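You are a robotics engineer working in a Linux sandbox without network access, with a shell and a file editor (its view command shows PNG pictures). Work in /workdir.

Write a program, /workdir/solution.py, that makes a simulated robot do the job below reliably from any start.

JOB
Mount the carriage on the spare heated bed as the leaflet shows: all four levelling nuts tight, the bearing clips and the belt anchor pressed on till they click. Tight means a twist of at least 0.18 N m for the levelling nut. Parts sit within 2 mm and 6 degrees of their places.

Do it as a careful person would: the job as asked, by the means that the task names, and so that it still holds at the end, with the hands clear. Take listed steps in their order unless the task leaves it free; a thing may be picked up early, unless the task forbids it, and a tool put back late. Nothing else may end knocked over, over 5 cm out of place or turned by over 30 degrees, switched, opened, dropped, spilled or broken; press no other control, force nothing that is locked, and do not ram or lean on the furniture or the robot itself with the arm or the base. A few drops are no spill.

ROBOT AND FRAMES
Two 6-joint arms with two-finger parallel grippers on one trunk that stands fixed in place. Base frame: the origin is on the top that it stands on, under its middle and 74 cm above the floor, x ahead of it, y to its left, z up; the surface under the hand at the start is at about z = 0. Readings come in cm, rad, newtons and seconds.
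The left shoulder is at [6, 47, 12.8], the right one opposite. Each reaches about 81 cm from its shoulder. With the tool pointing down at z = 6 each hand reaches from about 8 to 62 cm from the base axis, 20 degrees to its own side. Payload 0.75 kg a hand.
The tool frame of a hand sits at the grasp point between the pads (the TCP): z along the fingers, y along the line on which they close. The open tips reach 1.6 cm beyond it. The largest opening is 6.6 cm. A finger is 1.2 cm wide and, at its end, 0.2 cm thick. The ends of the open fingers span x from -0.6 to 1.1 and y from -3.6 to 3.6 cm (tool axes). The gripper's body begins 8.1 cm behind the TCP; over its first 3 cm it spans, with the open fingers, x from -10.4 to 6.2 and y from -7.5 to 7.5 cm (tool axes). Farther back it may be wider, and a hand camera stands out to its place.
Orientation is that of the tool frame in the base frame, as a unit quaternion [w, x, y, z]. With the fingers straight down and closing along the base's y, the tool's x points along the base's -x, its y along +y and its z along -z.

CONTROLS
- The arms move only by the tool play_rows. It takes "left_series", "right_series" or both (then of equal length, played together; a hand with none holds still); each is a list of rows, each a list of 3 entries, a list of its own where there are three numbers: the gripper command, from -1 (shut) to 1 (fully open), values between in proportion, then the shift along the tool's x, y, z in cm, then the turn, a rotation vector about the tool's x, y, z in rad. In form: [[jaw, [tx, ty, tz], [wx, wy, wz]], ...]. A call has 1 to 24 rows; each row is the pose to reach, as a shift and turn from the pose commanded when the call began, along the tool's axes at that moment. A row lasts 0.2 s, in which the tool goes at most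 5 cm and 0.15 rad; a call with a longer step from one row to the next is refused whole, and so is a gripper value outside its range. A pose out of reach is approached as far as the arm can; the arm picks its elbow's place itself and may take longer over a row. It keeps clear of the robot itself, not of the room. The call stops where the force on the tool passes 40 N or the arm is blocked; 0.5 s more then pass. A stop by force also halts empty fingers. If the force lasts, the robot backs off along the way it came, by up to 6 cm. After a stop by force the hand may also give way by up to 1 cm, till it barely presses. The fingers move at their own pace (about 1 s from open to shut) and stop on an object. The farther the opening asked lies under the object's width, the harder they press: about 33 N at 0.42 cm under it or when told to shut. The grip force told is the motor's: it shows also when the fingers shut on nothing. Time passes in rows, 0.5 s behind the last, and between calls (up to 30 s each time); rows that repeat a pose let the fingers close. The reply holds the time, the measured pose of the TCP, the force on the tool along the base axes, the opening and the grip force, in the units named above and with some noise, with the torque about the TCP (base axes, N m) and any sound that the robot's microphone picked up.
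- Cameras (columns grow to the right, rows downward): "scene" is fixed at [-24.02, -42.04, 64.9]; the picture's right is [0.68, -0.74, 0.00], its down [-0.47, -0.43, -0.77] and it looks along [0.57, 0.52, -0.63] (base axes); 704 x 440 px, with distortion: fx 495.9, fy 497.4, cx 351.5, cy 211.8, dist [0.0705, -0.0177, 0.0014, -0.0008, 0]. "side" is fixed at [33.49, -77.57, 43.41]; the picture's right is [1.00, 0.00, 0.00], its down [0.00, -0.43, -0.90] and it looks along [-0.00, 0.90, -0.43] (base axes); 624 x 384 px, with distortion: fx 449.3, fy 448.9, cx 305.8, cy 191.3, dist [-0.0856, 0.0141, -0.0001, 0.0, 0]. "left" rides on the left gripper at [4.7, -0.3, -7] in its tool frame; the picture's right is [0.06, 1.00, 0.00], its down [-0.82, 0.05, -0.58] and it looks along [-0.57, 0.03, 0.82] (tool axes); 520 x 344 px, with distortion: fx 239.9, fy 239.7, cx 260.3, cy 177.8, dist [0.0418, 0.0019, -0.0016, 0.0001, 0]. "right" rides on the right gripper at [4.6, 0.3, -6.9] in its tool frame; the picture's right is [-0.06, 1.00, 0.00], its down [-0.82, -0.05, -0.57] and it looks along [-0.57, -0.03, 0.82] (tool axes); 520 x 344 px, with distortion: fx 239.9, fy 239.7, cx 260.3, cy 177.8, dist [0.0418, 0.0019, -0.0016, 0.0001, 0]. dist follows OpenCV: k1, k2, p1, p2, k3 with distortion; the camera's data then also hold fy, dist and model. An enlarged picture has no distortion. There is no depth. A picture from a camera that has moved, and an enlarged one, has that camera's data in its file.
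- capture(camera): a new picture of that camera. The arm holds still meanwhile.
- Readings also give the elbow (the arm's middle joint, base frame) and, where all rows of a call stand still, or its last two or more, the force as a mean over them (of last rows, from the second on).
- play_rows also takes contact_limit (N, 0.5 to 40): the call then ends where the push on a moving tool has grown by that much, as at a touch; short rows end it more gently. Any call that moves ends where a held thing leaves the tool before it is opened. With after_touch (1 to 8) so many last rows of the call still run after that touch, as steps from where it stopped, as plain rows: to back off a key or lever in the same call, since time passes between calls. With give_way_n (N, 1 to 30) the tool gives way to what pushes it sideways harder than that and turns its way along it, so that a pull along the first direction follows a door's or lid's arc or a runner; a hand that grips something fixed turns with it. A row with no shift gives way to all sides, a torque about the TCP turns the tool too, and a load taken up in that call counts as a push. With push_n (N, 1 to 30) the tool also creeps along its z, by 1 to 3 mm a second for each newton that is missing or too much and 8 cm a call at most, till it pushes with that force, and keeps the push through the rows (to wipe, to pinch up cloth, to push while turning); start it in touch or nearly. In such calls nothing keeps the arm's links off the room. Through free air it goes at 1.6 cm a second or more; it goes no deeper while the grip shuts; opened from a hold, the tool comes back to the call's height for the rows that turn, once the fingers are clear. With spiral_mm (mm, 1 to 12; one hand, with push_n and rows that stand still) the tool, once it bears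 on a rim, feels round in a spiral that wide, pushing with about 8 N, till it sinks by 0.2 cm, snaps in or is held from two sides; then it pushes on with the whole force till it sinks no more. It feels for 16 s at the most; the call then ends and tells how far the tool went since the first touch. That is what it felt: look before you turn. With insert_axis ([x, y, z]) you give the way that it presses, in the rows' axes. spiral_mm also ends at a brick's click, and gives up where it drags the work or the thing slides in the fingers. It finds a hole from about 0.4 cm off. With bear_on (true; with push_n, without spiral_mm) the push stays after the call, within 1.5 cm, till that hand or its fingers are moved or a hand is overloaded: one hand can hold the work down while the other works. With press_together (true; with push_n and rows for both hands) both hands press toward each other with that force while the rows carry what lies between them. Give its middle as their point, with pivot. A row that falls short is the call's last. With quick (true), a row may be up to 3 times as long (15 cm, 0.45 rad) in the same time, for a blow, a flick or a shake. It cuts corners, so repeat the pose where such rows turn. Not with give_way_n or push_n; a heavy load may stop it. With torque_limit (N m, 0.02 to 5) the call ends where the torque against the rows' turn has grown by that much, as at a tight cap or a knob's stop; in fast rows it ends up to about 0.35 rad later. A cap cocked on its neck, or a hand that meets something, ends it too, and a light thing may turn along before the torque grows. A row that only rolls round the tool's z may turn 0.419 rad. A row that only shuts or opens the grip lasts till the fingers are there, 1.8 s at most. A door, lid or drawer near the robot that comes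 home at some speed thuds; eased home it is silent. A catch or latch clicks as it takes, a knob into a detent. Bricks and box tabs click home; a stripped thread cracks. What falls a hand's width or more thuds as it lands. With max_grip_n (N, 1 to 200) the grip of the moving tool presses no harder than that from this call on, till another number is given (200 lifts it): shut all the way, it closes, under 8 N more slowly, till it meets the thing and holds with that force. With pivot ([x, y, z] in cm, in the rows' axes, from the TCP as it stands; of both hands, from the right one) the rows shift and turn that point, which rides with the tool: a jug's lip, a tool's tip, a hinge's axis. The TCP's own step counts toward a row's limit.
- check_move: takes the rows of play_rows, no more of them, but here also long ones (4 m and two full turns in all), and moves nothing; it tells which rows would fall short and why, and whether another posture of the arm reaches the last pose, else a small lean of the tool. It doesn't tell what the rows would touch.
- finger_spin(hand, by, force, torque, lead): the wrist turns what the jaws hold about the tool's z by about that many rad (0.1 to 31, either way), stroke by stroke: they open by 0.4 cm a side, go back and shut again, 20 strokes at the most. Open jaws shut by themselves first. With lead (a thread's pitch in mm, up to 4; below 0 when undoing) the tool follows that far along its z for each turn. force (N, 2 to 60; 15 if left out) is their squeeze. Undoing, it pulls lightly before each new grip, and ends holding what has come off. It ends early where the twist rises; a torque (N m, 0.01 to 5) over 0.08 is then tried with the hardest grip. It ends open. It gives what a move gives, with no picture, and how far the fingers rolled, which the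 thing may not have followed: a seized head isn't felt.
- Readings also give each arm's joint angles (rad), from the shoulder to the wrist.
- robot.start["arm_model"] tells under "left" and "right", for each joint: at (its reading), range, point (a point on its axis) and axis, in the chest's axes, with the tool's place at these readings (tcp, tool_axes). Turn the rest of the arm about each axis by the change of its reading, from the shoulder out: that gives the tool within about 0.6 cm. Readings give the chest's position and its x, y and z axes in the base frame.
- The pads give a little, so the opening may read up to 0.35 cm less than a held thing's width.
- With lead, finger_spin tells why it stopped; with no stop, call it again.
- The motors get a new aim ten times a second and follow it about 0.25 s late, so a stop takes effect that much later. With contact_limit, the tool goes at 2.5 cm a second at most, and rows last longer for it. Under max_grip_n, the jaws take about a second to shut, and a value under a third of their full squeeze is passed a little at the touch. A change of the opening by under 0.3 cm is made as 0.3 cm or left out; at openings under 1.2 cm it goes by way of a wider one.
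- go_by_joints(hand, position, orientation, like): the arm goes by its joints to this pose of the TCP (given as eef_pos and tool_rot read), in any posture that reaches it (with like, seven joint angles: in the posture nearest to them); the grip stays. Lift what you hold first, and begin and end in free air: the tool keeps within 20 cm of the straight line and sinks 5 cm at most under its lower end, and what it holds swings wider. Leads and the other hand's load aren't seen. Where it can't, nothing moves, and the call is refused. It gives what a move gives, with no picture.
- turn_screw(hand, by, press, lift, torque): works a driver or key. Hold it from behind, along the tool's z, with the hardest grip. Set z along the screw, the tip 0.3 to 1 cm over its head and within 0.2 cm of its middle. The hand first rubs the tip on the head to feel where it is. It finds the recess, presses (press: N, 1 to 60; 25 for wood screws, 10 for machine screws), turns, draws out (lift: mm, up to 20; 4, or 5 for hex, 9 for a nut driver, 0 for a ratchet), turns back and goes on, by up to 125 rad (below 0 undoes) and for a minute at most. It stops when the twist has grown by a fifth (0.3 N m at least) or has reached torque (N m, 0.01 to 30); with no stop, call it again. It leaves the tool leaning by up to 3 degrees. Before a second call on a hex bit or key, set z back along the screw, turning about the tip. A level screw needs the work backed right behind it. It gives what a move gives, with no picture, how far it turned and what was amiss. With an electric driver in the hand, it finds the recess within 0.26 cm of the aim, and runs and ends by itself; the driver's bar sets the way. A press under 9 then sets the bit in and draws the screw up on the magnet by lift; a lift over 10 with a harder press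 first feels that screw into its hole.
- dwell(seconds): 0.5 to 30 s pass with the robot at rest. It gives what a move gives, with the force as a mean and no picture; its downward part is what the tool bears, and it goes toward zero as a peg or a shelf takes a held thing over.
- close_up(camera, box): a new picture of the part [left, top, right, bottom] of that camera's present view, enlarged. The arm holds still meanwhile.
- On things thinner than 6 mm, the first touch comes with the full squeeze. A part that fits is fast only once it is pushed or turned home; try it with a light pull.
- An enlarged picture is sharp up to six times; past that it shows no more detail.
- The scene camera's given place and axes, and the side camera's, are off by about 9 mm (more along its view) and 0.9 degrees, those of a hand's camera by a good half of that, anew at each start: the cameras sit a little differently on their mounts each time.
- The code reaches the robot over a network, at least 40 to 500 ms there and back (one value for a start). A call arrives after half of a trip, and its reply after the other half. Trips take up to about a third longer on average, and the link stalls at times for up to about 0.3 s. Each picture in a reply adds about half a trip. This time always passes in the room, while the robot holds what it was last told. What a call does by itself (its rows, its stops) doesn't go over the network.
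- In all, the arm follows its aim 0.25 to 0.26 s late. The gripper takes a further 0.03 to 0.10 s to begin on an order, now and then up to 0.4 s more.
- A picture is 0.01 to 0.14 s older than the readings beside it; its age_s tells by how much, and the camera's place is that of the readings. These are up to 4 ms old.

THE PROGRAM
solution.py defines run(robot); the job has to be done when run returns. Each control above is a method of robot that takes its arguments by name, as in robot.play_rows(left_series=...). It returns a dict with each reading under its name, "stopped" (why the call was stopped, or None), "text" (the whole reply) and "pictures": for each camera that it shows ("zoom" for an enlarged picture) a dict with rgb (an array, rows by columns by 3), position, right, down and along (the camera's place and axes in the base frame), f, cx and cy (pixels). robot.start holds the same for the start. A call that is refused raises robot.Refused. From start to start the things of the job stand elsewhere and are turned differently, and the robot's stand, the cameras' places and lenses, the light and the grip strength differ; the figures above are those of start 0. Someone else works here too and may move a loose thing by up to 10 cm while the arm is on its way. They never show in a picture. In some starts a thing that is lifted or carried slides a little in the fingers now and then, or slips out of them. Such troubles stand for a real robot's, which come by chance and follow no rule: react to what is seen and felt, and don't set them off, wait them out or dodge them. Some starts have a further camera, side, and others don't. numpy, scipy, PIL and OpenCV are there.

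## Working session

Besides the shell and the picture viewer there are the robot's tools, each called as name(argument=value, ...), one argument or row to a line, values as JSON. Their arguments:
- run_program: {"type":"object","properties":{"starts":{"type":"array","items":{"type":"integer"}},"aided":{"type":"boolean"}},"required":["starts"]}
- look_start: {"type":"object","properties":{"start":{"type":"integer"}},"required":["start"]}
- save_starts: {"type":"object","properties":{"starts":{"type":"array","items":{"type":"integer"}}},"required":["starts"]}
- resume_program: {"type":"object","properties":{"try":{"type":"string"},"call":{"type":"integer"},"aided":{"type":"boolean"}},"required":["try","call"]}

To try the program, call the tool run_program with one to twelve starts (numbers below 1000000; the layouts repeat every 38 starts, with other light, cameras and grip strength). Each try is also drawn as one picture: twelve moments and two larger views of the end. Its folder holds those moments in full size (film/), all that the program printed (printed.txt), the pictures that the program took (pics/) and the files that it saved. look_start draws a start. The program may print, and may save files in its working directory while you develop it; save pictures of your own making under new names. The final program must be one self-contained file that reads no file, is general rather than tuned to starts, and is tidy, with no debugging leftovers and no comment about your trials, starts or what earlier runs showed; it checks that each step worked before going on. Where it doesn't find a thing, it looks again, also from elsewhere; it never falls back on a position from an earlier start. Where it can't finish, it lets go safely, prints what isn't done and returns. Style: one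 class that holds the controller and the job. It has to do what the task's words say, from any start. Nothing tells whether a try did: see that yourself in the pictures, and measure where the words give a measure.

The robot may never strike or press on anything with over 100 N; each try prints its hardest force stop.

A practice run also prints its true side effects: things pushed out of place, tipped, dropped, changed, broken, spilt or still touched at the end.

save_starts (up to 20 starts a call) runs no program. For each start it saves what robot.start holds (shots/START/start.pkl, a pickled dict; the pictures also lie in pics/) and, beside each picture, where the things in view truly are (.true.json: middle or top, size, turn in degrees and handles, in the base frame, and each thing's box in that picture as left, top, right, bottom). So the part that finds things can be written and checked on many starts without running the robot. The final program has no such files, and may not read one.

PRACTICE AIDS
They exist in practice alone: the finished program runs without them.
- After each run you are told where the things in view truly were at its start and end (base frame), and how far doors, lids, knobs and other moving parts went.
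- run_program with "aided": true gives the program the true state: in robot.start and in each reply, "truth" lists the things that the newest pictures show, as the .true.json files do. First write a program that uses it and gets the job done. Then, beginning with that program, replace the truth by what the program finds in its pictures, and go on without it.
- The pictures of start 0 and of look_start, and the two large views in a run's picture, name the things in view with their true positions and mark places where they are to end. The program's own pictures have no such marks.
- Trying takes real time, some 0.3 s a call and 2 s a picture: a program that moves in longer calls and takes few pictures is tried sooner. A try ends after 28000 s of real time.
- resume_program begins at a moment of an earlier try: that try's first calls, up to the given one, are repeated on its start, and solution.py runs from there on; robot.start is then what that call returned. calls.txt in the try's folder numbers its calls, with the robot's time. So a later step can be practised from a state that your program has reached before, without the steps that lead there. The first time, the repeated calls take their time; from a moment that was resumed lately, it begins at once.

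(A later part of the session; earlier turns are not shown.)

```bash
cd /workdir; cat src/c_vision.py
```

```text
# --------------------------------------------------------------------------------- vision

FINGER_EDGE = np.array([(1.8, 2.08, -3), (0.85, 0.12, 1.6), (0.85, 0, 1.6), (-0.16, 0, 1.6), (-1.8, 0.45, -3)])
FINGER_HULLS = [np.r_[FINGER_EDGE, [(-3, 0.8, -6.5), (2.4, 3.3, -6), (-2, 4, -6)]],
                np.array(list(product((-2, 2.3), (0.7, 5), (-3.3, -6))))]
GRID = np.arange(-90.0, 91)


def make_view(picture, wood):
    axes = np.array([picture["right"], picture["down"], picture["along"]], float).T
    image = picture["rgb"].astype(np.float32)
    lens = picture.get("dist")
    return Record(image=image, wood=wood, free=np.ones(image.shape[:2], np.uint8),
                  focal=np.array([picture["f"], picture.get("fy", picture["f"])]),
                  centre=np.array([picture["cx"], picture["cy"]]),
                  lens=np.zeros(5) if lens is None else np.array(lens, float),
                  pose=pose(Rotation.from_matrix(axes).as_matrix(), picture["position"]))


def project(view, frame, points):
    """Pixels of points that are given in a frame."""
    seen = apply(inv(view.pose) @ frame, points)
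    x, y = np.moveaxis(np.clip(seen[..., :2] / np.maximum(seen[..., 2:], 1e-3), -4, 4), -1, 0)
    k1, k2, p1, p2, k3 = view.lens
    r = np.minimum(x * x + y * y, 2)
    gain = 1 + r * (k1 + r * (k2 + r * k3))
    bent = [x * gain + 2 * p1 * x * y + p2 * (r + 2 * x * x), y * gain + p1 * (r + 2 * y * y) + 2 * p2 * x * y]
    return np.stack(bent, -1) * view.focal + view.centre


def to_level(view, pixels, height):
    """Where the rays through some pixels come down to a height; far away if they never do."""
    flat = (np.array(pixels, float) - view.centre) / view.focal
    flat = cv2.undistortPoints(flat.reshape(-1, 1, 2), np.eye(3), view.lens)[:, 0]
    rays, eye = np.c_[flat, np.ones(len(flat))] @ view.pose[:3, :3].T, view.pose[:3, 3]
    return eye + rays * ((height - eye[2]) / np.minimum(rays[:, 2:], -1e-3))


def shows(view, pixels):
    """Which pixels lie inside the picture and are not behind the hand."""
    rows, columns = view.free.shape
    u, v = np.moveaxis(np.round(pixels).astype(int), -1, 0)
    inside = (u > 2) & (u < columns - 3) & (v > 2) & (v < rows - 3)
    return inside & (view.free[np.clip(v, 0, rows - 1), np.clip(u, 0, columns - 1)] > 0)


def sample(image, pixels):
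    pixels = pixels.astype(np.float32)
    return cv2.remap(image, pixels[..., 0], pixels[..., 1], cv2.INTER_LINEAR, borderMode=cv2.BORDER_REPLICATE)


def silhouette(view, frame, hulls, margin=0):
    mask = np.zeros_like(view.free)
    for points in hulls:
        hull = cv2.convexHull(np.round(project(view, frame, points) * 16).astype(np.int32))
        cv2.fillConvexPoly(mask, hull, 1, shift=4)
    return cv2.dilate(mask, np.ones((2 * margin + 1,) * 2))


def log_chroma(colours):
    logs = np.log(colours + 6)
    return np.stack([logs[..., 0] - logs[..., 1], logs[..., 2] - logs[..., 1]], -1)


def wood_chroma(picture):
    chroma = log_chroma(picture["rgb"].astype(np.float32)).reshape(-1, 2)
    middle = np.array([0.28, -0.37])
    for radius in (0.2, 0.12, 0.12):
        near = length(chroma - middle) < radius
        middle = np.median(chroma[near], 0) if near.mean() > 0.02 else middle
    return middle


def hue_distances(view, colours):
    """How far colours lie from each material of CHROMA."""
    chroma = (log_chroma(colours) - view.wood).astype(np.float32)[..., None, :]
    start, end = np.array(list(CHROMA.values()), np.float32).transpose(1, 0, 2)
    along = np.clip(((chroma - start) * (end - start)).sum(-1) / length(end - start) ** 2, 0, 1)
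    return length(chroma - start - along[..., None] * (end - start))


def hue_mask(view, name):
    """The pixels that have a material's colour."""
    if not hasattr(view, "hues"):
        distances = hue_distances(view, cv2.GaussianBlur(view.image, (0, 0), 0.8))
        view.hues = np.where(distances.min(2) < 0.3, distances.argmin(2), -1)
    return (view.hues == HUES.index(name)).astype(np.uint8) & view.free


def paper_mask(view):
    """The pixels of wide white things."""
    wood, green = hue_mask(view, "wood") > 0, view.image[..., 1]
    white = hue_mask(view, "bearing") & (green > (1.25 * np.median(green[wood]) if wood.any() else 150))
    size = 2 * int(0.6 * view.focal[0] / view.pose[2, 3]) + 1
    white = cv2.morphologyEx(white, cv2.MORPH_CLOSE, np.ones((3, 3)))
    return cv2.dilate(cv2.morphologyEx(white, cv2.MORPH_OPEN, np.ones((size, size))), np.ones((5, 5)))


def outline(view, frame, body, spacing=5):
    """Marks, some pixels apart, on those edges of a shape that show as a clean step in colour."""
    eye = apply(inv(frame), view.pose[:3, 3])
    solid, first, second = body.owners.T
    front = body.normals @ eye > body.offsets
    crease = np.abs(body.normals[solid, first, 2] - body.normals[solid, second, 2]) > 0.7
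    edges = np.flatnonzero((front[solid, first] != front[solid, second]) | (front[solid, first] & crease))
    starts, ways = body.starts[edges], body.ends[edges] - body.starts[edges]
    counts = np.ceil(length(ways) / length(starts + ways / 2 - eye) * view.focal[0] / spacing).astype(int)
    shares = np.concatenate([(np.arange(n) + 0.5) / n for n in counts])
    starts, ways, solid = (np.repeat(values, counts, 0) for values in (starts, ways, solid[edges]))
    marks = Record(points=starts + shares[:, None] * ways, along=unit(ways), solid=solid)
    marks = subset(marks, shows(view, project(view, frame, marks.points)))
    if not len(marks.points):
        return marks
    marks.out = unit(np.cross(marks.along, marks.points - eye))
    marks.out *= np.where(((marks.points - body.middles[marks.solid]) * marks.out).sum(1) < 0, -1, 1)[:, None]
    step = 2 / view.focal[0] * length(marks.points - eye)[:, None] * marks.out
    hits, shades = zip(*[cast(body, eye, marks.points + k * step) for k in (-1, -0.1, 0.1, 1)])
    material = body.materials[np.array(hits)]
    colour = np.array(list(COLOURS.values()))[material] * np.array(shades)[..., None]
    marks.inner, marks.outer, marks.contrast = material[1], material[2], unit(colour[1] - colour[2])
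    mirror = (marks.inner == MATERIALS.index("bearing")) & (marks.outer != MATERIALS.index("hole"))
    return subset(marks, (hits[1] == marks.solid) & ~mirror & (length(colour[1] - colour[2]) > 45)
                  & (length(colour[0] - colour[1]) < 30) & (length(colour[2] - colour[3]) < 30))


def find_edges(view, frame, marks, reach):
    """Looks across each mark of an outline, up to reach pixels far, for the step that it predicts."""
    pixels = project(view, frame, marks.points)
    tangent = unit(project(view, frame, marks.points + 0.01 * marks.along) - pixels)
    normal = tangent[:, ::-1] * (1, -1)
    normal *= np.sign(((project(view, frame, marks.points + 0.01 * marks.out) - pixels) * normal).sum(1))[:, None]
    steps = np.arange(-reach - 2.5, reach + 2.51, 0.5)
    grid = pixels[:, None] + steps[:, None] * normal[:, None]
    profile = sum(sample(view.image, grid + k * tangent[:, None]) for k in (-1, 0, 1)) / 3
    change = (profile[:, 2:-6] + profile[:, 3:-5] - profile[:, 5:-3] - profile[:, 6:-2]) / 3
    strength = (change * marks.contrast[:, None]).sum(2)
    weight = np.tile(np.exp(-0.5 * (steps[4:-4] / reach) ** 2), (len(pixels), 1))
    for name in ("spacer", "nut", "clip", "anchor"):
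        rim = (marks.inner == MATERIALS.index(name)) & (marks.inner != marks.outer)
        if rim.any():
            distances = hue_distances(view, profile[rim])
            lead = np.delete(distances, HUES.index(name), -1).min(-1) - distances[..., HUES.index(name)]
            member = np.clip(0.5 + lead / 0.3, 0, 1)
            strength[rim] = length(change[rim])
            weight[rim] *= np.clip(2 * (member[:, :-8] - member[:, 8:]), 0, 1)
    before, peak, after = strength[:, :-2], strength[:, 1:-1], strength[:, 2:]
    merit = np.where((peak >= before) & (peak > after), peak * weight[:, 1:-1], 0)
    best = np.arange(len(pixels)), merit.argmax(1)
    bend = np.minimum(before[best] - 2 * peak[best] + after[best], -1e-6)
    found = pixels + (steps[5:-5][best[1]] + 0.25 * (before[best] - after[best]) / bend)[:, None] * normal
    visible = shows(view, pixels)
    edges = Record(points=marks.points, pixels=found, normal=normal, inner=marks.inner)
    return subset(edges, visible & shows(view, found) & (merit[best] > 3)), visible.sum()


def edge_errors(view, frame, edges):
    return ((project(view, frame, edges.points) - edges.pixels) * edges.normal).sum(1)


def track(view, marks_from, prior, spread, reaches=(6, 3, 2), start=None):
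    """Fits a pose to a picture by its outline. The spread tells how sure the prior is, in its own axes."""
    frame, stiffness = prior if start is None else start, np.diag(1 / np.array(spread, float) ** 2)
    for reach in reaches:
        marks = marks_from(frame)
        edges, visible = find_edges(view, frame, marks, reach) if len(marks.points) else (marks, 0)
        if len(edges.points) < 6:
            return Record(pose=prior, score=0, count=0)
        slopes = jacobian(lambda step: edge_errors(view, frame @ twist(step), edges), np.zeros(6))
        errors, step = edge_errors(view, frame, edges), np.zeros(6)
        for rounds in range(1, 7):
            scale = max(reach / 2 / rounds, 0.6)
            weights = 1 / (1 + ((errors + slopes @ step) / scale) ** 2) ** 2
            information = slopes.T @ (weights[:, None] * slopes)
            pull = slopes.T @ (weights * errors) + stiffness @ untwist(inv(prior) @ frame)
            step = -np.linalg.solve(information + stiffness, pull)
        frame = frame @ twist(step)
    count = (np.abs(edge_errors(view, frame, edges)) < max(1, view.focal[0] / 500)).sum()
    return Record(pose=frame, score=count / visible, count=count, information=information, edges=edges)


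def track_shape(view, body, prior, spread, reaches=(6, 3, 2), start=None):
    return track(view, lambda frame: outline(view, frame, body), prior, spread, reaches, start)


def find_rings(view, frame, radius, angles):
    """Searches round a pose for the two dark rings of a lying bearing. Gives its pose and how well they show."""
    pixel = length(frame[:3, 3] - view.pose[:3, 3]) / view.focal[0]
    grey = np.log(cv2.GaussianBlur(view.image.mean(2), (0, 0), 0.035 / pixel) + 10)
    steps = np.arange(-radius, radius, 0.06)
    offsets = np.array(list(product(steps, steps, [0])))
    middles = project(view, frame, offsets + (0, 0, 1.3)) - project(view, frame, np.array([0, 0, 1.3]))
    best = frame, 0
    for angle in angles:
        eye = apply(inv(frame @ turn(Z, angle)), view.pose[:3, 3])
        arc = np.arctan2(eye[0], eye[2] - 0.75) + np.linspace(-1, 1, 6)
        lines = [[(0.75 * np.sin(a), y + aside, 0.75 + 0.75 * np.cos(a)) for a in arc for y in (-RING, RING)]
                 for aside in (0, -0.15, 0.15)]
        ring, left, right = (sample(grey, middles[:, None] + line) for line in project(view, frame @ turn(Z, angle), lines))
        darker = np.clip(np.minimum(left, right) - ring, -0.1, 0.7).reshape(len(offsets), -1, 2).mean(1).min(1)
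        if darker.max() > best[1]:
            best = frame @ shift(*offsets[darker.argmax()]) @ turn(Z, angle), darker.max()
    return best


def finger_marks(opening, eye):
    """The outline of the dark fingertips, as the hand's camera sees it."""
    points, along, away = [], [], []
    for side, (first, last, count, out) in product((-1, 1), ((0, 1, 14, 1), (2, 3, 6, -1), (4, 3, 14, -1))):
        start, end = (FINGER_EDGE[[first, last]] + (0, opening / 2, 0)) * (1, side, 1)
        points += list(np.linspace(start, end, count + 2)[1:-1])
        along += [unit(end - start)] * count
        away += [(max(out, 0), side * out, max(out, 0))] * count
    points, along = np.array(points), np.array(along)
    out = unit(np.cross(along, points - eye))
    black = np.full(len(points), MATERIALS.index("black"))
    return Record(points=points, along=along, out=out * np.sign((out * away).sum(1))[:, None], inner=black,
                  outer=0 * black, contrast=np.tile(-unit(np.array([1, 0.6, 0.4])), (len(points), 1)))


def bed_rim(view):
    """Pixels on the border of the biggest red patch, save where the picture or a finger cuts it off."""
    mask = cv2.morphologyEx(hue_mask(view, "bed"), cv2.MORPH_OPEN, np.ones((3, 3)))
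    count, labels, stats, _ = cv2.connectedComponentsWithStats(mask)
    if count < 2 or stats[1:, cv2.CC_STAT_AREA].max() < 500:
        return None
    patch = (labels == 1 + stats[1:, cv2.CC_STAT_AREA].argmax()).astype(np.uint8)
    cv2.fillConvexPoly(patch, cv2.convexHull(cv2.findNonZero(patch)), 1)
    rim = cv2.findContours(patch, cv2.RETR_EXTERNAL, cv2.CHAIN_APPROX_NONE)[0][0][::2, 0]
    true = cv2.erode(view.free, np.ones((9, 9)), borderValue=0) & cv2.dilate(mask, np.ones((5, 5)))
    rim = rim[true[rim[:, 1], rim[:, 0]] > 0]
    return rim if len(rim) > 40 else None


def rough_bed(view, guess=None):
    """The bed's pose from the border of its red face, or None if that doesn't fit."""
    rim = bed_rim(view)
    if rim is None:
        return None
    points, eye = to_level(view, rim, BED_HEIGHT), view.pose[:3, 3]
    if guess is None:
        middle, sides, angle = cv2.minAreaRect(points[:, :2].astype(np.float32))
        guess = shift(*middle, BED_HEIGHT) @ turn(Z, (angle + 90 * (sides[0] < sides[1])) * DEG)

    def placed(error):
        return view.pose @ twist(error) @ inv(view.pose) @ guess

    def misses(error):
        ends = apply(inv(placed(error)), np.r_[[eye], points])
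        hits = ends[0] + (ends[1:] - ends[0]) * ends[0, 2] / (ends[0, 2] - ends[1:, 2:])
        return np.r_[(np.abs(hits[:, :2]) - (11, 8.5)).max(1), error[:3] * 0.3, error[3:] * 3]

    error = np.zeros(6)
    for loss, scale in (("soft_l1", 0.5), ("cauchy", 0.2)):
        error = least_squares(misses, error, loss=loss, f_scale=scale).x
    return placed(error) if np.mean(np.abs(misses(error)[:-6]) < 0.5) > 0.6 else None


def patches(view, kind):
    """The borders of the whole patches of a part's colour."""
    mask = hue_mask(view, kind) & ~paper_mask(view) if kind == "bearing" else hue_mask(view, kind)
    mask = cv2.morphologyEx(mask, cv2.MORPH_OPEN, np.ones((3, 3)))
    if kind == "bearing":
        mask = cv2.morphologyEx(mask, cv2.MORPH_CLOSE, np.ones((5, 5)))
    clear = cv2.erode(view.free, np.ones((3, 3)), borderValue=0)
    for border in cv2.findContours(mask, cv2.RETR_LIST, cv2.CHAIN_APPROX_NONE)[0]:
        if cv2.contourArea(border, True) < -20 and clear[border[:, 0, 1], border[:, 0, 0]].mean() > 0.93:
            yield border[:, 0]


def overlap(view, border, rest, frame):
    """Slides a part over its floor to cover a patch. Gives the pose and the share that they have in common."""
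    scale, middle = 48 / np.ptp(border, axis=0).max(), border.mean(0)

    def paint(polygons):
        canvas = np.zeros((96, 96), np.uint8)
        for polygon in polygons:
            cv2.fillPoly(canvas, [np.round(((polygon - middle) * scale + 48) * 16).astype(np.int32)], 1, shift=4)
        return canvas

    def centre(canvas):
        moments = cv2.moments(canvas, True)
        return (np.array([moments["m10"], moments["m01"]]) / max(moments["m00"], 1) - 48) / scale + middle

    patch = cv2.dilate(paint([border]), np.ones((int(scale / 2) * 2 + 1,) * 2))
    for _ in range(2):
        covered = paint([cv2.convexHull(project(view, frame, hull).astype(np.float32))[:, 0] for hull in rest.hulls])
        ends = to_level(view, [centre(patch), centre(covered)], frame[2, 3] + rest.size[2] / 2)
        frame = shift(*ends[0] - ends[1]) @ frame
    return frame, (patch & covered).sum() / (patch | covered).sum()


def guesses(view, border, kind, floor):
    """The ways in which a part could lie so as to make a patch, the likeliest first."""
    middle = to_level(view, [border.mean(0)], floor + 0.8)[0]
    depth = apply(inv(view.pose), middle)[2]
    area = (cv2.contourArea(border) + len(border) / 2) * depth ** 3 / view.focal[0] ** 2 / length(middle - view.pose[:3, 3])
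    if not (5 < area < 14 if kind == "nut" else 1.3 < area < 9):
        return []
    found = []
    for rest in RESTS[kind]:
        angles = [0] if rest.round else np.arange(0, 360 if rest is RESTS["clip"][2] else 180, 12) * DEG
        fits = [overlap(view, border, rest, shift(*middle[:2], floor) @ turn(Z, angle)) for angle in angles]
        frame, share = max(fits, key=lambda fit: fit[1])
        found.append(Record(kind=kind, rest=rest, pose=frame, share=share))
    return sorted(found, key=lambda guess: -guess.share)


def stands_alone(view, border):
    """Whether a patch is surrounded by bare table or paper."""
    ring = (border - border.mean(0)) * 1.3 + 4 * unit(border - border.mean(0)) + border.mean(0)
    u, v = np.round(ring[shows(view, ring)]).astype(int).T
    return (hue_mask(view, "wood") | paper_mask(view))[v, u].sum() > 0.55 * len(u)


def far_edge(views, nearest):
    """For each y of GRID, the x at which a leaflet stands on the table, at nearest or beyond."""
    cells = np.stack(np.broadcast_arrays(GRID[:, None], GRID, 0), -1)
    votes = np.zeros(cells.shape[:2])
    for view in views:
        pixels, green = project(view, np.eye(4), cells), view.image[..., 1]
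        pale = hue_mask(view, "bearing") & (green > 0.7 * np.median(green[view.free > 0]))
        votes += shows(view, pixels) * sample(pale - 2.0 * hue_mask(view, "wood"), pixels)
    blocked = cv2.morphologyEx((votes > 0).astype(np.uint8), cv2.MORPH_CLOSE, np.ones((3, 5)))
    blocked = cv2.morphologyEx(blocked, cv2.MORPH_OPEN, np.ones((1, 9)))
    blocked[GRID < nearest], blocked[-1] = 0, 1
    return cv2.erode(GRID[blocked.argmax(0)][None] - 0.5, np.ones((1, 5)))[0]


def rough_carriage(view):
    """The level pose in which the carriage's plate best covers the dark pixels of a picture."""
    axis, near = np.arange(-10, 80, 0.5), np.arange(-15, 15.1, 0.5)
    pixels = project(view, np.eye(4), np.stack(np.broadcast_arrays(axis[:, None], axis, 1.6), -1))
    red = cv2.GaussianBlur(view.image[..., 0], (0, 0), 1)
    dark = red < 0.4 * np.percentile(red[view.free > 0], 75)
    votes = (shows(view, pixels) * sample(2 * dark.astype(np.float32) - 1, pixels)).astype(np.float32)
    best = -np.inf, None
    for angle in np.arange(0, 180, 3) * DEG:
        x, y, _ = np.abs(apply(turn(Z, -angle), np.stack(np.broadcast_arrays(near[:, None], near, 0), -1))).transpose(2, 0, 1)
        plate = (x < 11.1) & (y < 8.6) & ((y > 6.4) | (x < 6.9) & ((x > 3.5) | (y < 1.4)))
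        beside = (x < 12.6) & (y < 10.1) & ~plate
        scores = cv2.filter2D(votes, -1, plate / plate.sum() - beside / beside.sum(), borderType=cv2.BORDER_CONSTANT)
        if scores.max() > best[0]:
            i, j = np.unravel_index(scores.argmax(), scores.shape)
            best = scores.max(), shift(axis[i], axis[j], 1.6) @ turn(Z, angle)
    return best[1]


def bare_table(views):
    """The cells of GRID that the pictures show to be bare wood."""
    cells = np.stack(np.broadcast_arrays(GRID[:, None], GRID, 0), -1)
    votes = np.zeros(cells.shape[:2])
    for view in views:
        pixels = project(view, np.eye(4), cells)
        votes += shows(view, pixels) * sample(hue_mask(view, "wood") - np.float32(0.4), pixels)
    return votes > 0
```

```bash
cd /workdir; cat src/d_control.py
```

```text
# ------------------------------------------------------------------- controller and the job

# How far an arm may be from its drawing: joint zeros, camera seat, and the height and lean of its foot.
ARM_SPREAD = np.r_[0.02, 0.01, 0.01, 0.05, 0.05, 0.08, [1.0] * 3, [0.008] * 3, 0.1, 0.1, 0.1, 0.003, 0.003]
TRAVEL_HEIGHT = 10
JAW_GAP = 1.3
SEARCH = [(0, 0)] * 3 + [(0.12 * np.cos(a), 0.12 * np.sin(a)) for a in 2.4 * np.arange(6)]
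LEANS = (0, 10, -10, 20, -20, 30, -30, 38, -38)
ANY_TURN, HALF_TURN = np.arange(0, 360, 15) * DEG, (0, np.pi)
# For each part: the grip that fits it (its spins and leans, the fingertips' height on the part, and where along
# the pads it sits), the turns that leave it the same, the share of its outline that a good fit explains, and the
# height over its seat at which it begins to go in.
KINDS = {
    "spacer": Record(spins=(), leans=LEANS[:5], height=0.6, pad=0.3, turns=ANY_TURN, score=0.6, entry=STUD_HEIGHT),
    "carriage": Record(spins=(0, 180), leans=(0,), height=0.12, pad=0.35, turns=HALF_TURN, score=0.6, entry=1.8),
    "nut": Record(spins=(), leans=(0,), height=0.25, pad=0, turns=ANY_TURN, score=0.35, entry=1.4),
    "bearing": Record(spins=(0, 180), leans=LEANS[:3], height=0.45, pad=0.3, turns=HALF_TURN, score=0.55, entry=0.8),
    "clip": Record(spins=(90, 270), leans=(0,), height=0.8, pad=0.3, turns=HALF_TURN, score=0.6, entry=0.8),
    "anchor": Record(spins=(0, 90, 180, 270), leans=(0,), height=0.9, pad=0.3, turns=HALF_TURN, score=0.6, entry=0.9),
}
PLATE_HEIGHT = 2.2
NUT_OPENING, ROLL, TWIST = 4.4, 2.7, 0.28


class Assembler:
    """Drives the two arms and does the job."""

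    def __init__(self, robot):
        self.robot = robot
        self.state = robot.start
        self.pictures = robot.start["pictures"]
        self.wood = {name: wood_chroma(picture) for name, picture in self.pictures.items()}
        self.arms = {hand: Record(errors=np.zeros(len(ARM_SPREAD)), command=None, opening=FULL_OPENING,
                                  held=None, fingers=None, sightings=[]) for hand in SIDE}
        self.bed = None
        self.far_edge = np.full(len(GRID), 50.0)
        self.parts = []
        self.mounted = []
        self.bare = None

    # ---- readings and calibrated kinematics

    def call(self, control, **arguments):
        reply = getattr(self.robot, control)(**arguments)
        if "left_joint angles" in reply:
            self.state = reply
        return reply

    def joints(self, hand):
        """The joint readings, refined with the finer reading of the tool's place."""
        joints = np.array(self.state[hand + "_joint angles"])[[0, 1, 3, 4, 5, 6]]
        places = forward(hand, joints + 1e-5 * np.eye(7, 6))[:, :3, 3]
        return joints + 1e-5 * (self.state[hand + "_eef_pos"] - places[6]) @ np.linalg.pinv(places[:6] - places[6])

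    def width(self, hand):
        return self.state[hand + "_gripper_width"]

    @staticmethod
    def foot(hand, errors):
        return shift(6, 47 * SIDE[hand]) @ twist(np.r_[errors[12:], 0]) @ shift(-6, -47 * SIDE[hand])

    def tool(self, hand, joints=None, errors=None):
        """The true pose of the tool at some joint readings."""
        joints = self.joints(hand) if joints is None else joints
        errors = self.arms[hand].errors if errors is None else errors
        return self.foot(hand, errors) @ forward(hand, joints + errors[:6])

    def mount(self, hand, errors=None):
        errors = self.arms[hand].errors if errors is None else errors
        return CAMERA_MOUNT[hand] @ twist(errors[6:12])

    def solve(self, hand, tool):
        """The joint readings at which the tool truly has a pose, or None if it is out of reach."""
        errors = self.arms[hand].errors
        joints = inverse(hand, inv(self.foot(hand, errors)) @ tool)
        if joints is None:
            return None
        joints = joints - errors[:6]
        inside = (joints > JOINT_RANGE[0]).all() and (joints < JOINT_RANGE[1]).all()
        return joints if inside and clear_of_wall(hand, joints) else None

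    # ---- motion

    def slack(self, hand, joints):
        held = self.arms[hand].held
        return joint_slack(hand, joints, 0.22 if held and held.kind == "carriage" else 0)

    def resync(self, hand):
        """Makes the arm's command known again after a call that has changed it by itself."""
        arm, joints = self.arms[hand], self.joints(hand)
        arm.command = joints - np.mean(self.slack(hand, joints), 0)
        target = forward(hand, arm.command)
        self.call("go_by_joints", hand=hand, position=target[:3, 3].tolist(),
                  orientation=np.roll(Rotation.from_matrix(target[:3, :3]).as_quat(), 1).tolist(),
                  like=self.state[hand + "_joint angles"])

    def send(self, hand, commands, **limits):
        """Plays joint commands as rows. Returns the last reply; a stop ends the series."""
        arm, dense = self.arms[hand], []
        for before, after in zip([arm.command] + commands, commands):
            step = untwist(inv(forward(hand, before)) @ forward(hand, after))
            count = int(max(length(step[:3]) / 4.5, length(step[3:]) / 0.14)) + 1
            dense += list(np.linspace(before, after, count + 1)[1:])
        for batch in np.array_split(np.array(dense), (len(dense) + 19) // 20):
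            steps = untwist(inv(forward(hand, arm.command)) @ forward(hand, batch))
            reply = self.play(hand, steps, batch[-1], **limits)
            if reply["stopped"]:
                break
        return reply

    def play(self, hand, steps, command, **limits):
        """Plays shifts and turns that end at a joint command."""
        arm = self.arms[hand]
        jaw = float(np.clip(2 * arm.opening / FULL_OPENING - 1, -1, 1))
        reply = self.call("play_rows", **{hand + "_series": [[jaw, step[:3], step[3:]] for step in steps.tolist()]}, **limits)
        arm.command = command
        if reply["stopped"]:
            self.resync(hand)
        return reply

    def roll(self, hand, angle, pace=0.41, **limits):
        """Rolls the tool about its own axis to an angle, clockwise from the middle of its range."""
        command = self.arms[hand].command
        way = angle + SIDE[hand] * command[5]
        shares = np.r_[np.linspace(0, 1, int(abs(way) / pace) + 2)[1:], 1]
        return self.play(hand, np.outer(shares, (0, 0, 0, 0, 0, way)), np.r_[command[:5], -SIDE[hand] * angle], **limits)

    def follow(self, hand, path, **limits):
        """Drives the joints through a path of readings, leading each by its friction."""
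        arm, here = self.arms[hand], self.joints(hand)
        moving = np.abs(np.array(path) - here).max(0) > 4e-4
        lag, commands, previous = here - arm.command, [], here
        for joints in path:
            rising, falling = self.slack(hand, joints)
            if np.abs(joints - here).max() < 0.1:
                rising, falling = np.minimum(rising, lag), np.maximum(falling, lag)
            step = (joints - previous) * moving
            lag = np.where(step > 0, rising, np.where(step < 0, falling, lag))
            commands += [] if commands else [here - lag]
            commands.append(joints - lag)
            previous = joints
        return self.send(hand, commands, **limits)

    @staticmethod
    def eased(rows):
        """Shares of a way that takes about so many rows, beginning and ending gently."""
        time = np.linspace(0, 1, int(1.3 * rows) + 3)[1:]
        return time - 0.7 * np.sin(2 * np.pi * time) / (2 * np.pi)

    def line(self, hand, target, speed=12, **limits):
        """Moves the tool straight to a true pose."""
        start = self.tool(hand)
        step = untwist(inv(start) @ target)
        rows = max(length(step[:3]) / (0.2 * speed), length(step[3:]) / 0.1)
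        path = [self.solve(hand, start @ twist(share * step)) for share in self.eased(rows)]
        path = [joints for joints in path if joints is not None]
        return self.follow(hand, path, **limits) if path else self.state

    def swing(self, hand, goal):
        """Moves by the joints to a set of readings."""
        here = self.joints(hand)
        rows = np.abs((goal - here) / (0.07, 0.07, 0.09, 0.11, 0.11, 0.11)).max()
        return self.follow(hand, [here + share * (goal - here) for share in self.eased(rows)])

    def relax(self, hand):
        """Puts each joint's command in the middle of its friction, where the joint doesn't creep."""
        joints = self.joints(hand)
        self.send(hand, list(np.linspace(self.arms[hand].command, joints - np.mean(self.slack(hand, joints), 0), 4)[1:]))

    def radius(self, hand):
        return length(self.tool(hand)[:2, 3] - shoulder(hand)[:2])

    def sink(self, hand, depth):
        """Lowers or lifts the tool a little by the shoulder alone, which gives the cleanest path."""
        arm, joints = self.arms[hand], self.joints(hand)
        goal = arm.command.copy()
        goal[1] = joints[1] + depth / self.radius(hand) - self.slack(hand, joints)[int(depth < 0)][1]
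        self.send(hand, list(np.linspace(arm.command, goal, 5)[1:]))

    def hover(self, hand, tool, height):
        """Goes to where the shoulder alone can lower the tool by a height into a pose."""
        joints = self.solve(hand, tool)
        if joints is not None:
            self.line(hand, self.tool(hand, joints - SHOULDER * height / self.radius(hand)), speed=6)
            self.relax(hand)

    def trim(self, hand, offset, goal, tolerance, twist_tolerance):
        """Steers the wrist until a frame on the tool, lowered by the shoulder, would land on a goal."""
        def miss(joints):
            for _ in range(2):
                joints = joints + SHOULDER * ((self.tool(hand, joints) @ offset)[2, 3] - goal[2, 3]) / radius
            landed = self.tool(hand, joints) @ offset
            return np.r_[goal[:2, 3] - landed[:2, 3], heading(goal @ inv(landed))]

        radius = self.radius(hand)
        for attempt in range(10):
            joints = self.joints(hand)
            error = miss(joints)
            self.say('  trim', error * [1, 1, 57])
            if length(error[:2]) < tolerance * (1 + attempt / 10) and abs(error[2]) < twist_tolerance * (1 + attempt / 10):
                break
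            step = -np.linalg.solve(jacobian(miss, joints)[:, 3:], error)
            command = self.arms[hand].command + np.r_[0, 0, 0, step] * (1 if length(error[:2]) > 0.15 else 0.7)
            # The robot ignores very small changes, so the shoulder makes a detour within its friction.
            self.send(hand, [command - 0.005 * SHOULDER, command] * 2)

    def feel_down(self, hand, offset, height, step=0.25):
        """Lowers a frame on the tool to a height, or until it meets something. Tells how far above it stays."""
        def above():
            return (self.tool(hand) @ offset)[2, 3] - height

        self.sink(hand, max(above() - 2 * step, 0.1))
        pressed = 0
        while above() > 0.05 and pressed < (0.3 if above() < 3 * step else 0.6):
            before, way = above(), min(step, above() + 0.05)
            command = self.arms[hand].command + SHOULDER * way / self.radius(hand)
            self.send(hand, [command] * 2)
            pressed = max(0, pressed + way - before + above())
            self.say('  feel %.2f %.2f' % (above(), pressed), (self.tool(hand) @ offset)[:2, 3], self.state[hand + '_wrist_force'])
        return above()

    def clearance(self, tool, opening, blocks=()):
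        """Least room between the hand and the table, the trunk, the leaflets and some blocks."""
        points = hand_points(opening)
        margin = np.clip(-0.12 * points[:, 2], 0, 1)
        points = apply(tool, points)
        x, y, z = points.T
        trunk = np.hypot(x + 0.35 * np.maximum(z - 11, 0), y) - np.interp(z, (4, 7, 11, 13, 40), (5.1, 4.3, 3.5, 2.3, 7))
        gaps = [z + 0.3, trunk, np.maximum((np.interp(y, GRID, self.far_edge) - x) * 0.9 + z * 0.43, z - 30)]
        for frame, half, top in blocks:
            local = apply(inv(frame), points)
            gaps.append(np.maximum(length(np.maximum(np.abs(local[:, :2]) - half, 0)), local[:, 2] - top))
        return (np.min(gaps, 0) - margin).min()

    def travel(self, hand, target):
        """Goes to a pose by way of a height at which the hand passes over everything."""
        arm, goal = self.arms[hand], self.solve(hand, target)
        for other in SIDE.keys() - {hand}:
            if self.tool(other)[1, 3] * SIDE[other] < 42 and target[1, 3] * SIDE[hand] < 46:
                self.park(other)
        ends = [self.tool(hand), target]
        for height in range(TRAVEL_HEIGHT, 34, 4):
            ways = [self.raised(hand, end, height) for end in ends]
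            tools = self.tool(hand, np.linspace(*ways, 15))
            if min(min(self.clearance(tool, arm.opening), tool[2, 3] - 8.5) for tool in tools[1:-1]) > 0.5:
                break
        if ends[0][2, 3] < height - 0.5:
            self.line(hand, self.tool(hand, ways[0]), speed=18)
        self.swing(hand, ways[1])
        if length(ways[1] - goal) > 1e-3:
            self.line(hand, target, speed=18)

    def raised(self, hand, tool, height):
        """Joint readings for a pose lifted to a height, drawn toward the shoulder as far as need be."""
        inward = unit(shoulder(hand)[:2] - tool[:2, 3])
        for distance in np.arange(0, 30, 0.5):
            joints = self.solve(hand, shift(*distance * inward, max(0, height - tool[2, 3])) @ tool)
            if joints is not None:
                return joints
        return self.joints(hand)

    def park(self, hand):
        self.travel(hand, shift(34, 47 * SIDE[hand], 20) @ DOWN)

    # ---- pictures

    def look(self, hand, at=None, zoom=1):
        """A picture from a hand, with the camera's calibrated pose; enlarged round a point if one is given."""
        camera = self.tool(hand) @ self.mount(hand)
        if zoom == 1:
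            picture = self.call("capture", camera=hand)["pictures"][hand]
        else:
            whole = make_view(self.pictures[hand], self.wood[hand])
            whole.pose, size = camera, np.array(whole.free.shape[::-1])
            corner = np.clip(project(whole, np.eye(4), at) - size / zoom / 2, 0, size - size / zoom)
            area = np.r_[corner, corner + size / zoom].astype(int).tolist()
            picture = self.call("close_up", camera=hand, box=area)["pictures"]["zoom"]
        view = make_view(picture, self.wood[hand])
        view.pose, view.tool, view.joints = camera, self.tool(hand), self.joints(hand)
        hulls = [(hull + (0, self.width(hand) / 2, 0)) * (1, side, 1) for hull in FINGER_HULLS for side in (-1, 1)]
        view.free = 1 - silhouette(view, view.tool, hulls, 3)
        return view

    def viewpoint(self, hand, point, distance, spin=0.0, lean=0.0, way=0.0):
        """A clear tool pose that points at a place from a distance, leaning out as little as it must."""
        swing = np.arctan2(*(point - shoulder(hand))[1::-1])
        for out, extra in product(np.arange(0, 56, 5) * DEG, (0, 0.5, -0.5, 1.2, -1.2)):
            tool = (shift(*point) @ turn(Z, swing) @ turn(Y, -out) @ turn(Z, way) @ turn(Y, -lean)
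                    @ turn(Z, spin - swing + extra - way) @ DOWN @ shift(z=-distance))
            if self.solve(hand, tool) is not None and self.clearance(tool, FULL_OPENING) > 1:
                return tool
        return None

    # ---- calibration

    def see_fingers(self, hand):
        """Measures where the camera sits on the hand from the outline of the open fingers."""
        view = self.look(hand)
        view.free[:] = 1
        fit = track(view, lambda frame: finger_marks(self.width(hand), (inv(frame) @ view.pose)[:3, 3]), view.tool, [1] * 3 + [0.008] * 3,
                    (28, 20, 12, 6, 3, 2))
        if fit.score > 0.7:
            arm = self.arms[hand]
            arm.fingers = Record(seen=inv(view.pose) @ fit.pose, weights=self.whitening(fit.information, 0.005))
            arm.errors[6:12] = untwist(inv(arm.fingers.seen @ CAMERA_MOUNT[hand]))

    @staticmethod
    def whitening(information, floor, noise=0):
        """Weights that turn the error of a fitted pose into numbers of about one."""
        spread = inv(information / 2 + 1e-6 * np.eye(6)) + np.diag([floor] * 3 + [floor / 30] * 3) ** 2 + noise
        return np.linalg.cholesky(inv(spread)).T

    def see_bed(self, hand):
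        """Adds a measurement of the bed from where the hand is to its calibration."""
        view = self.look(hand)
        rough = rough_bed(view, self.bed)
        fit = None if rough is None else track_shape(view, shape(SOLIDS["bed"] + SOLIDS["nest"]), rough, [1] * 3 + [0.1] * 3, (5, 3, 2, 2))
        if fit and fit.score > 0.7 and fit.count > 120:
            seen = inv(view.pose) @ fit.pose
            wobble = 7e-4 * jacobian(lambda joints: untwist(inv(self.tool(hand, joints) @ self.mount(hand) @ seen) @ fit.pose), view.joints)
            self.arms[hand].sightings.append((view.joints, seen, self.whitening(fit.information, 0.01, wobble @ wobble.T)))

    def adjust(self):
        """Fits both arms' errors and the bed's place to all that the cameras have measured."""
        def unpack(scaled):
            bed = shift(*scaled[:2] * 3) @ self.bed @ turn(Z, scaled[2] * 0.1)
            return bed, dict(zip(SIDE, scaled[3:].reshape(2, -1) * ARM_SPREAD))

        def misses(scaled):
            bed, errors = unpack(scaled)
            out = [scaled]
            for hand, arm in self.arms.items():
                mount = self.mount(hand, errors[hand])
                if arm.fingers:
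                    out.append(arm.fingers.weights @ untwist(inv(mount @ arm.fingers.seen)))
                if arm.sightings:
                    joints, seen, weights = map(np.array, zip(*arm.sightings))
                    apart = untwist(inv(self.tool(hand, joints, errors[hand]) @ mount @ seen) @ bed)
                    out.append(np.einsum("nij,nj->ni", weights, apart).ravel())
            return np.concatenate(out)

        start = np.concatenate([np.zeros(3)] + [arm.errors / ARM_SPREAD for arm in self.arms.values()])
        start = least_squares(misses, start, max_nfev=6).x
        self.bed, errors = unpack(least_squares(misses, start, loss="soft_l1", f_scale=2, max_nfev=30).x)
        for hand, arm in self.arms.items():
            arm.errors = errors[hand]

    def find_bed(self):
        """Finds the bed roughly: with a fixed camera, else by looking over the table with the hands."""
        for name in self.wood.keys() - SIDE.keys():
            self.bed = rough_bed(make_view(self.call("capture", camera=name)["pictures"][name], self.wood[name]))
            if self.bed is not None:
                break
        for hand, x, y in product(SIDE, (30, 40, 20), (10, 0, 20)):
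            if self.bed is None:
                self.travel(hand, self.viewpoint(hand, np.array([x, y, 0]), 28))
                self.bed = rough_bed(self.look(hand))
                self.park(hand)
        if self.bed is None:
            raise RuntimeError("the bed was not found")
        self.bed = shift(*self.bed[:2, 3], BED_HEIGHT) @ turn(Z, heading(self.bed) % np.pi)
        self.far_edge[:] = self.bed[0, 3] + 18

    def calibrate(self, hand):
        arm = self.arms[hand]
        for k, spin in enumerate([0, 0.9, 1.7, 2.5, -2.5, -1.7, -0.9, 0.2, 1.3, 2.1, -2.1, -1.3, -0.4, 0.5]):
            if len(arm.sightings) >= 8 and arm.fingers:
                return
            distance, spin = (13, 19)[k % 2], spin + np.arctan2(*(self.bed[:3, 3] - shoulder(hand))[1::-1])
            tool = self.viewpoint(hand, self.bed[:3, 3], distance, spin)
            aim = self.bed[:3, 3] + (0 if tool is None else 4 * tool[:3, 0] * (1, 1, 0))
            tool = self.viewpoint(hand, aim, distance, spin, 0.2, 2.4 * k)
            if tool is None:
                continue
            self.travel(hand, tool)
            if not arm.fingers:
                self.see_fingers(hand)
            self.see_bed(hand)
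            if len(arm.sightings) == 2:
                self.adjust()
        if len(arm.sightings) < 5:
            raise RuntimeError(f"the {hand} arm could not be calibrated on the bed")
```

```bash
cd /workdir; cat src/e_find.py src/f_handle.py
```

```text
    # ---- finding the parts

    def notice(self, view):
        """Brings the list of loose parts up to date with a picture."""
        seen = []
        for kind in RESTS:
            for border in patches(view, kind):
                found = guesses(view, border, kind, 0) if stands_alone(view, border) else []
                if found and found[0].share > 0.5 and self.on_table(found[0].pose[:3, 3]):
                    part = next(guess for guess in found if guess.rest is RESTS[kind][0])
                    part.range = length(part.pose[:3, 3] - view.pose[:3, 3])
                    seen.append(part)
        for part in seen:
            same = [old for old in self.parts if old.kind == part.kind and length(old.pose[:2, 3] - part.pose[:2, 3]) < 1.5]
            if not same:
                self.parts.append(part)
            elif part.range < same[0].range:
                vars(same[0]).update(vars(part))
        return seen

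    def on_table(self, place):
        on_bed = (np.abs(apply(inv(self.bed), place)[:2]) < (12.5, 10)).all()
        return not on_bed and place[0] < np.interp(place[1], GRID, self.far_edge) + 1 and length(place[:2] - self.bed[:2, 3]) < 58

    def survey(self, hand):
        """Looks over a hand's half of the table."""
        views = []
        if hand == "right":
            y = self.bed[1, 3] - 27
            stops = [(x, y, 0) for x in (4, 15, 26, 37, 48)]
        else:
            y = self.bed[1, 3] + 12
            stops = [(x, y, 0) for x in (50, 39, 28)] + [(25, y, 2.4), (14, y - 8, 2.4)]
        for x, y, spin in stops:
            point = np.array([x, y, 0])
            tool = self.viewpoint(hand, point, 23, spin)
            if tool is not None:
                self.travel(hand, tool)
                views.append(self.look(hand))
        return views

    def find_carriage(self):
        """Looks over the left of the table until the carriage is seen."""
        self.parts = [part for part in self.parts if part.kind != "carriage"]
        for x, y in ((27, 42), (20, 44), (36, 42), (26, 32), (40, 30)):
            point = np.array([x, y, 0])
            self.travel("left", self.viewpoint("left", point, 26, 0))
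            view = self.look("left")
            part = Record(kind="carriage", rest=CARRIAGE, pose=rough_carriage(view))
            if self.refit(view, part):
                self.parts.append(part)
                return part
        raise RuntimeError("the carriage was not found")

    def look_for(self, hand, part):
        """Looks round the place of a part that is no longer there."""
        self.parts = [other for other in self.parts if other is not part]
        if part.kind == "carriage":
            self.find_carriage()
            return
        tool = self.viewpoint(hand, part.pose[:3, 3] + 5 * self.tool(hand)[:3, 0] * (1, 1, 0), 22, heading(self.tool(hand) @ DOWN))
        if tool is not None:
            self.travel(hand, tool)
            self.notice(self.look(hand))

    def survey_table(self):
        """Makes the list of loose parts anew."""
        views = [view for hand in SIDE for view in self.survey(hand)]
        self.take_stock(views)

    def take_stock(self, views):
        self.far_edge, self.bare = far_edge(views, self.bed[0, 3] + 13), bare_table(views)
        self.parts = [part for part in self.parts if part.kind == "carriage"]
        for view in views:
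            self.notice(view)

    # ---- choosing grips

    def blocks(self, besides=None):
        """What stands on the table, as frames with their half sides and heights."""
        out = [(self.bed, (12.4, 9.9), 0.3)] + [(self.bed @ shift(x, y), (0.8, 0.8), STUD_HEIGHT) for x, y in STUDS]
        for frame, parts in ((np.eye(4), self.parts), (self.bed, self.mounted)):
            out += [(frame @ part.pose, (11.1, 8.6) if part.rest is CARRIAGE else part.rest.size[:2] / 2, part.rest.size[2])
                    for part in parts if part is not besides]
        return out

    @staticmethod
    def grips(name, rest, fitting):
        """Ways to hold a part, the best first, each with the tool's pose in the part's frame."""
        kind, grips = KINDS[name], []
        spins = np.arange(0, 360, 15) if rest.round else kind.spins if fitting else (0, 90, 180, 270)
        for lean, spin in product(kind.leans if fitting else LEANS, spins):
            tool = (shift(z=kind.height + 0.5 * abs(np.sin(lean * DEG))) @ turn(Z, spin * DEG) @ turn(Y, lean * DEG)
                    @ DOWN @ shift(-kind.pad, 0, -TIP[2]))
            grips.append(Record(tool=tool, width=rest.size[0 if spin % 180 == 90 else 1], style=(lean, 0 if rest.round else spin),
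                                cost=abs(lean) / 10 + (spin not in kind.spins) * (not rest.round)))
        return grips

    def seat_grips(self, hand, kind, seat):
        """The fitting grips with which a hand can bring a part to a seat."""
        grips, costs = self.grips(kind, CARRIAGE if kind == "carriage" else RESTS[kind][0], True), {}
        for grip in grips:
            if grip.style not in costs:
                place = self.best_turn(hand, kind, inv(grip.tool), self.bed @ seat)
                costs[grip.style] = np.inf if place is None else self.effort(hand, place @ grip.tool)
            grip.cost += costs[grip.style]
        return [grip for grip in grips if np.isfinite(grip.cost)]

    def reaches(self, hand, tool, opening, blocks=()):
        """Whether a hand can come down to a pose with room to spare."""
        above = shift(z=4) @ tool
        return (self.solve(hand, tool) is not None and self.solve(hand, above) is not None
                and self.clearance(tool, opening, blocks) > 0.2 and self.clearance(above, opening) > 0.2)

    def effort(self, hand, tool):
        """Prefers a wrist near the middle of its range and an arm that isn't stretched."""
        joints = self.solve(hand, tool)
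        return 0.2 * abs(joints[5]) + 0.5 * abs(joints[3]) + 4 * max(0, 0.7 - joints[2])

    def best_grip(self, hand, part, grips):
        """Of some grips, the one that is easiest where the part lies, or None."""
        near = [block for block in self.blocks(part) if length(block[0][:2, 3] - part.pose[:2, 3]) < 12 + max(block[1])]
        best = None
        for grip in grips:
            tool, opening = part.pose @ grip.tool, grip.width + JAW_GAP
            if (best is None or grip.cost < best.cost) and self.reaches(hand, tool, opening, near):
                cost = grip.cost + self.effort(hand, tool) + 2 * max(0, 0.7 - self.clearance(tool, opening, near))
                if best is None or cost < best.cost:
                    best = Record(tool=grip.tool, width=grip.width, cost=cost)
        return best

    def best_turn(self, hand, kind, offset, place):
        """Of the equal ways to set a held part at a place, the one that is easiest for the hand, or None."""
        ways = [place @ turn(Z, angle) for angle in KINDS[kind].turns]
        ways = [way for way in ways if self.reaches(hand, way @ shift(z=max(0, KINDS[kind].entry - 2)) @ inv(offset), 4)]
        return min(ways, key=lambda way: self.effort(hand, way @ inv(offset)), default=None)

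    # ---- picking up

    def set_jaws(self, hand, opening, **limits):
        arm = self.arms[hand]
        arm.opening = opening
        return self.send(hand, [arm.command] * 2, **limits)

    def refit(self, view, part):
        """Fits a loose part closely in a picture. Tells whether it is there."""
        if part.kind == "carriage":
            fit = track_shape(view, part.rest.body, part.pose, (1, 1, 0.4, 0.08, 0.08, 0.1), (14, 10, 6, 4, 3, 2))
            found = fit.score > KINDS[part.kind].score and fit.count > 70
            part.pose = fit.pose if found else part.pose
            return found
        starts = [part.pose]
        if part.kind == "bearing":
            start, strength = find_rings(view, part.pose, 1.2, np.arange(0, 180, 5) * DEG)
            starts = [start] * int(strength > 0.15)
        else:
            for border in patches(view, part.kind):
                starts += [guess.pose for guess in guesses(view, border, part.kind, part.pose[2, 3])
                           if guess.rest is part.rest and length(guess.pose[:2, 3] - part.pose[:2, 3]) < 2]
        fits = [track_shape(view, part.rest.body, start, (0.5, 0.5, 0.07, 0.004, 0.004, 0.3), (10, 6, 3, 2)) for start in starts]
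        best = max(fits, key=lambda fit: fit.count, default=None)
        if best is None or best.score < KINDS[part.kind].score or best.count < 20:
            return False
        part.pose = shift(*best.pose[:3, 3]) @ turn(Z, heading(best.pose))
        if part.rest.round:
            part.pose = shift(*best.pose[:3, 3])
        elif (inv(part.pose) @ starts[0])[0, 0] < 0 and part.kind != "bearing":
            part.pose = part.pose @ turn(Z, np.pi)
        return True

    def pick(self, hand, part, grips):
        """Takes a loose part with one of some grips. Tells whether the hand holds it."""
        def find_again():
            return self.refit(self.look(hand, part.pose[:3, 3], 1 if part.rest is CARRIAGE else 2.5), part)

        arm, grip = self.arms[hand], self.best_grip(hand, part, grips)
        arm.opening = min(FULL_OPENING, grip.width + JAW_GAP)
        self.travel(hand, shift(z=4) @ part.pose @ grip.tool)
        if not find_again():
            self.look_for(hand, part)
            return False
        grip = self.best_grip(hand, part, grips)
        if grip is None:
            return False
        tool, before = part.pose @ grip.tool, part.pose
        arm.opening = min(FULL_OPENING, grip.width + JAW_GAP)
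        if length(untwist(inv(self.tool(hand)) @ tool)[3:]) > 0.5:
            self.swing(hand, self.solve(hand, shift(z=4) @ tool))
        self.line(hand, shift(z=part.rest.size[2] - KINDS[part.kind].height + 0.7) @ tool)
        if not find_again():
            self.look_for(hand, part)
            return False
        change = shift(*part.pose[:3, 3] - before[:3, 3])
        tool = change @ tool if part.rest.round else part.pose @ grip.tool
        self.hover(hand, tool, 0.8)
        self.trim(hand, shift(*TIP), tool @ shift(*TIP), 0.12, 0.03)
        self.feel_down(hand, shift(*TIP), apply(tool, TIP)[2] + 0.05)
        offset = inv(self.tool(hand)) @ part.pose
        self.set_jaws(hand, 0)
        self.parts = [other for other in self.parts if other is not part]
        arm.held = Record(kind=part.kind, rest=part.rest, width=self.width(hand), offset=shift(y=-offset[1, 3]) @ offset)
        self.say('picked', part.kind, part.pose[:3, 3], offset[:3, 3], self.width(hand))
        self.line(hand, shift(z=3) @ self.tool(hand), speed=6)
        return True

    def let_go(self, hand):
        arm = self.arms[hand]
        self.set_jaws(hand, self.width(hand) + 1)
        arm.held = None
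        self.line(hand, shift(z=4) @ self.tool(hand), speed=8)

    def free_spots(self):
        """Places on the bare table with room round them, those between the two arms first."""
        bare = cv2.erode(self.bare.astype(np.uint8), np.ones((5, 5)))
        spots = np.array([(x, y, 0) for x in range(12, 50, 2) for y in range(-24, 40, 2) if bare[x + 90, y + 90]])
        for frame, half, _ in self.blocks():
            spots = spots[length(np.maximum(np.abs(apply(inv(frame), spots)[:, :2]) - half, 0)) > 4]
        return spots[np.argsort(length(spots - (18, 0, 0)))]

    def best_spot(self, hand, kind, offset, takers):
        """Where a hand can put down a part so that one of the takers' grips gets it from there, or None."""
        options = []
        for spot, angle in product(self.free_spots()[:60], np.arange(0, 360, 30) * DEG):
            part = Record(pose=shift(*spot) @ turn(Z, angle))
            if self.reaches(hand, part.pose @ inv(offset), 4.5, self.blocks()):
                grips = [self.best_grip(taker, part, grips) for taker, grips in takers.items()]
                options += [(grip.cost + self.effort(hand, part.pose @ inv(offset)), part.pose) for grip in grips if grip]
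            if len(options) > 15:
                break
        return min(options, key=lambda option: option[0])[1] if options else None

    def put_down(self, hand, place):
        held = self.arms[hand].held
        self.travel(hand, shift(z=3) @ place @ inv(held.offset))
        self.hover(hand, place @ inv(held.offset), 0.7)
        self.feel_down(hand, held.offset, -0.2)
        place = self.tool(hand) @ held.offset
        self.parts.append(Record(kind=held.kind, rest=held.rest, range=0, pose=shift(*place[:2, 3]) @ turn(Z, heading(place))))
        self.let_go(hand)

    def fetch(self, kind, seat):
        """Gets a part into a hand that can bring it to a seat, by way of the table if need be. Gives that hand."""
        def easiest(grips_of):
            options = [(self.best_grip(hand, part, grips_of(hand, part)), hand, part)
                       for hand, part in product(SIDE, self.parts) if part.kind == kind]
            options = [(grip.cost + (hand == "left"), hand, part) for grip, hand, part in options if grip]
            return min(options, key=lambda option: option[0])[1:] if options else (None, None)

        takers = {hand: self.seat_grips(hand, kind, seat) for hand in SIDE}
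        for _ in range(8):
            hand, part = easiest(lambda hand, part: takers[hand])
            if hand:
                if self.pick(hand, part, takers[hand]):
                    return hand
                continue
            hand, part = easiest(lambda hand, part: self.grips(kind, part.rest, False))
            if hand is None:
                self.survey_table()
            elif self.pick(hand, part, self.grips(kind, part.rest, False)):
                place = self.best_spot(hand, kind, self.arms[hand].held.offset, takers)
                self.put_down(hand, part.pose if place is None else place)
        raise RuntimeError(f"no {kind} could be picked up")

    # ---- guiding a part home

    def see_held(self, hand, view):
        """Measures how the held part sits in the fingers, and hides it in the picture."""
        held = self.arms[hand].held
        fit = track_shape(view, held.rest.body, view.tool @ held.offset, (0.15, 0.15, 0.1, 0.03, 0.03, 0.05), (14, 8, 4, 2))
        if fit.score > KINDS[held.kind].score:
            held.offset = inv(view.tool) @ fit.pose
        view.free = view.free & ~silhouette(view, view.tool @ held.offset, held.rest.hulls, 4)
        return fit

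    def work_shape(self, kind):
        """What guides a kind of part to its seat, before all else that is mounted so far, in the bed's frame."""
        guides, backdrop = list(SOLIDS["bed"]), list(SOLIDS["nest"])
        if kind in ("bearing", "clip", "anchor"):
            guides, backdrop = [], guides + backdrop
        for part in self.mounted:
            solids = [solid for solid in moved(part.pose, part.rest.solids) if solid[2] not in ("hole", "wood")]
            guiding = part.kind == "spacer" if kind == "carriage" else part.kind == "carriage"
            (guides if guiding else backdrop).extend(solids)
        return shape(guides, backdrop)

    def gauge(self, hand, work):
        """Sees the held part and the work in one picture. Gives the work's pose as this hand sees it."""
        held = self.arms[hand].held
        view = self.look(hand, (self.tool(hand) @ held.offset)[:3, 3], 1 if held.rest is CARRIAGE else 2)
        seen = self.see_held(hand, view)
        spread = (0.2, 0.2, 0.02, 0.002, 0.002, 0.006) if held.kind == "spacer" else (0.3, 0.3, 0.2, 0.01, 0.01, 0.01)
        fit = track_shape(view, self.work_shape(held.kind), self.bed, spread, (10, 6, 3, 2), work)
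        self.say('gauge %.2f %.2f' % (seen.score, fit.score), untwist(inv(self.bed) @ fit.pose) * [1, 1, 1, 57, 57, 57], held.offset[:3, 3], held.offset[2, :2] * 57)
        return fit.pose if fit.score > 0.5 else work
```

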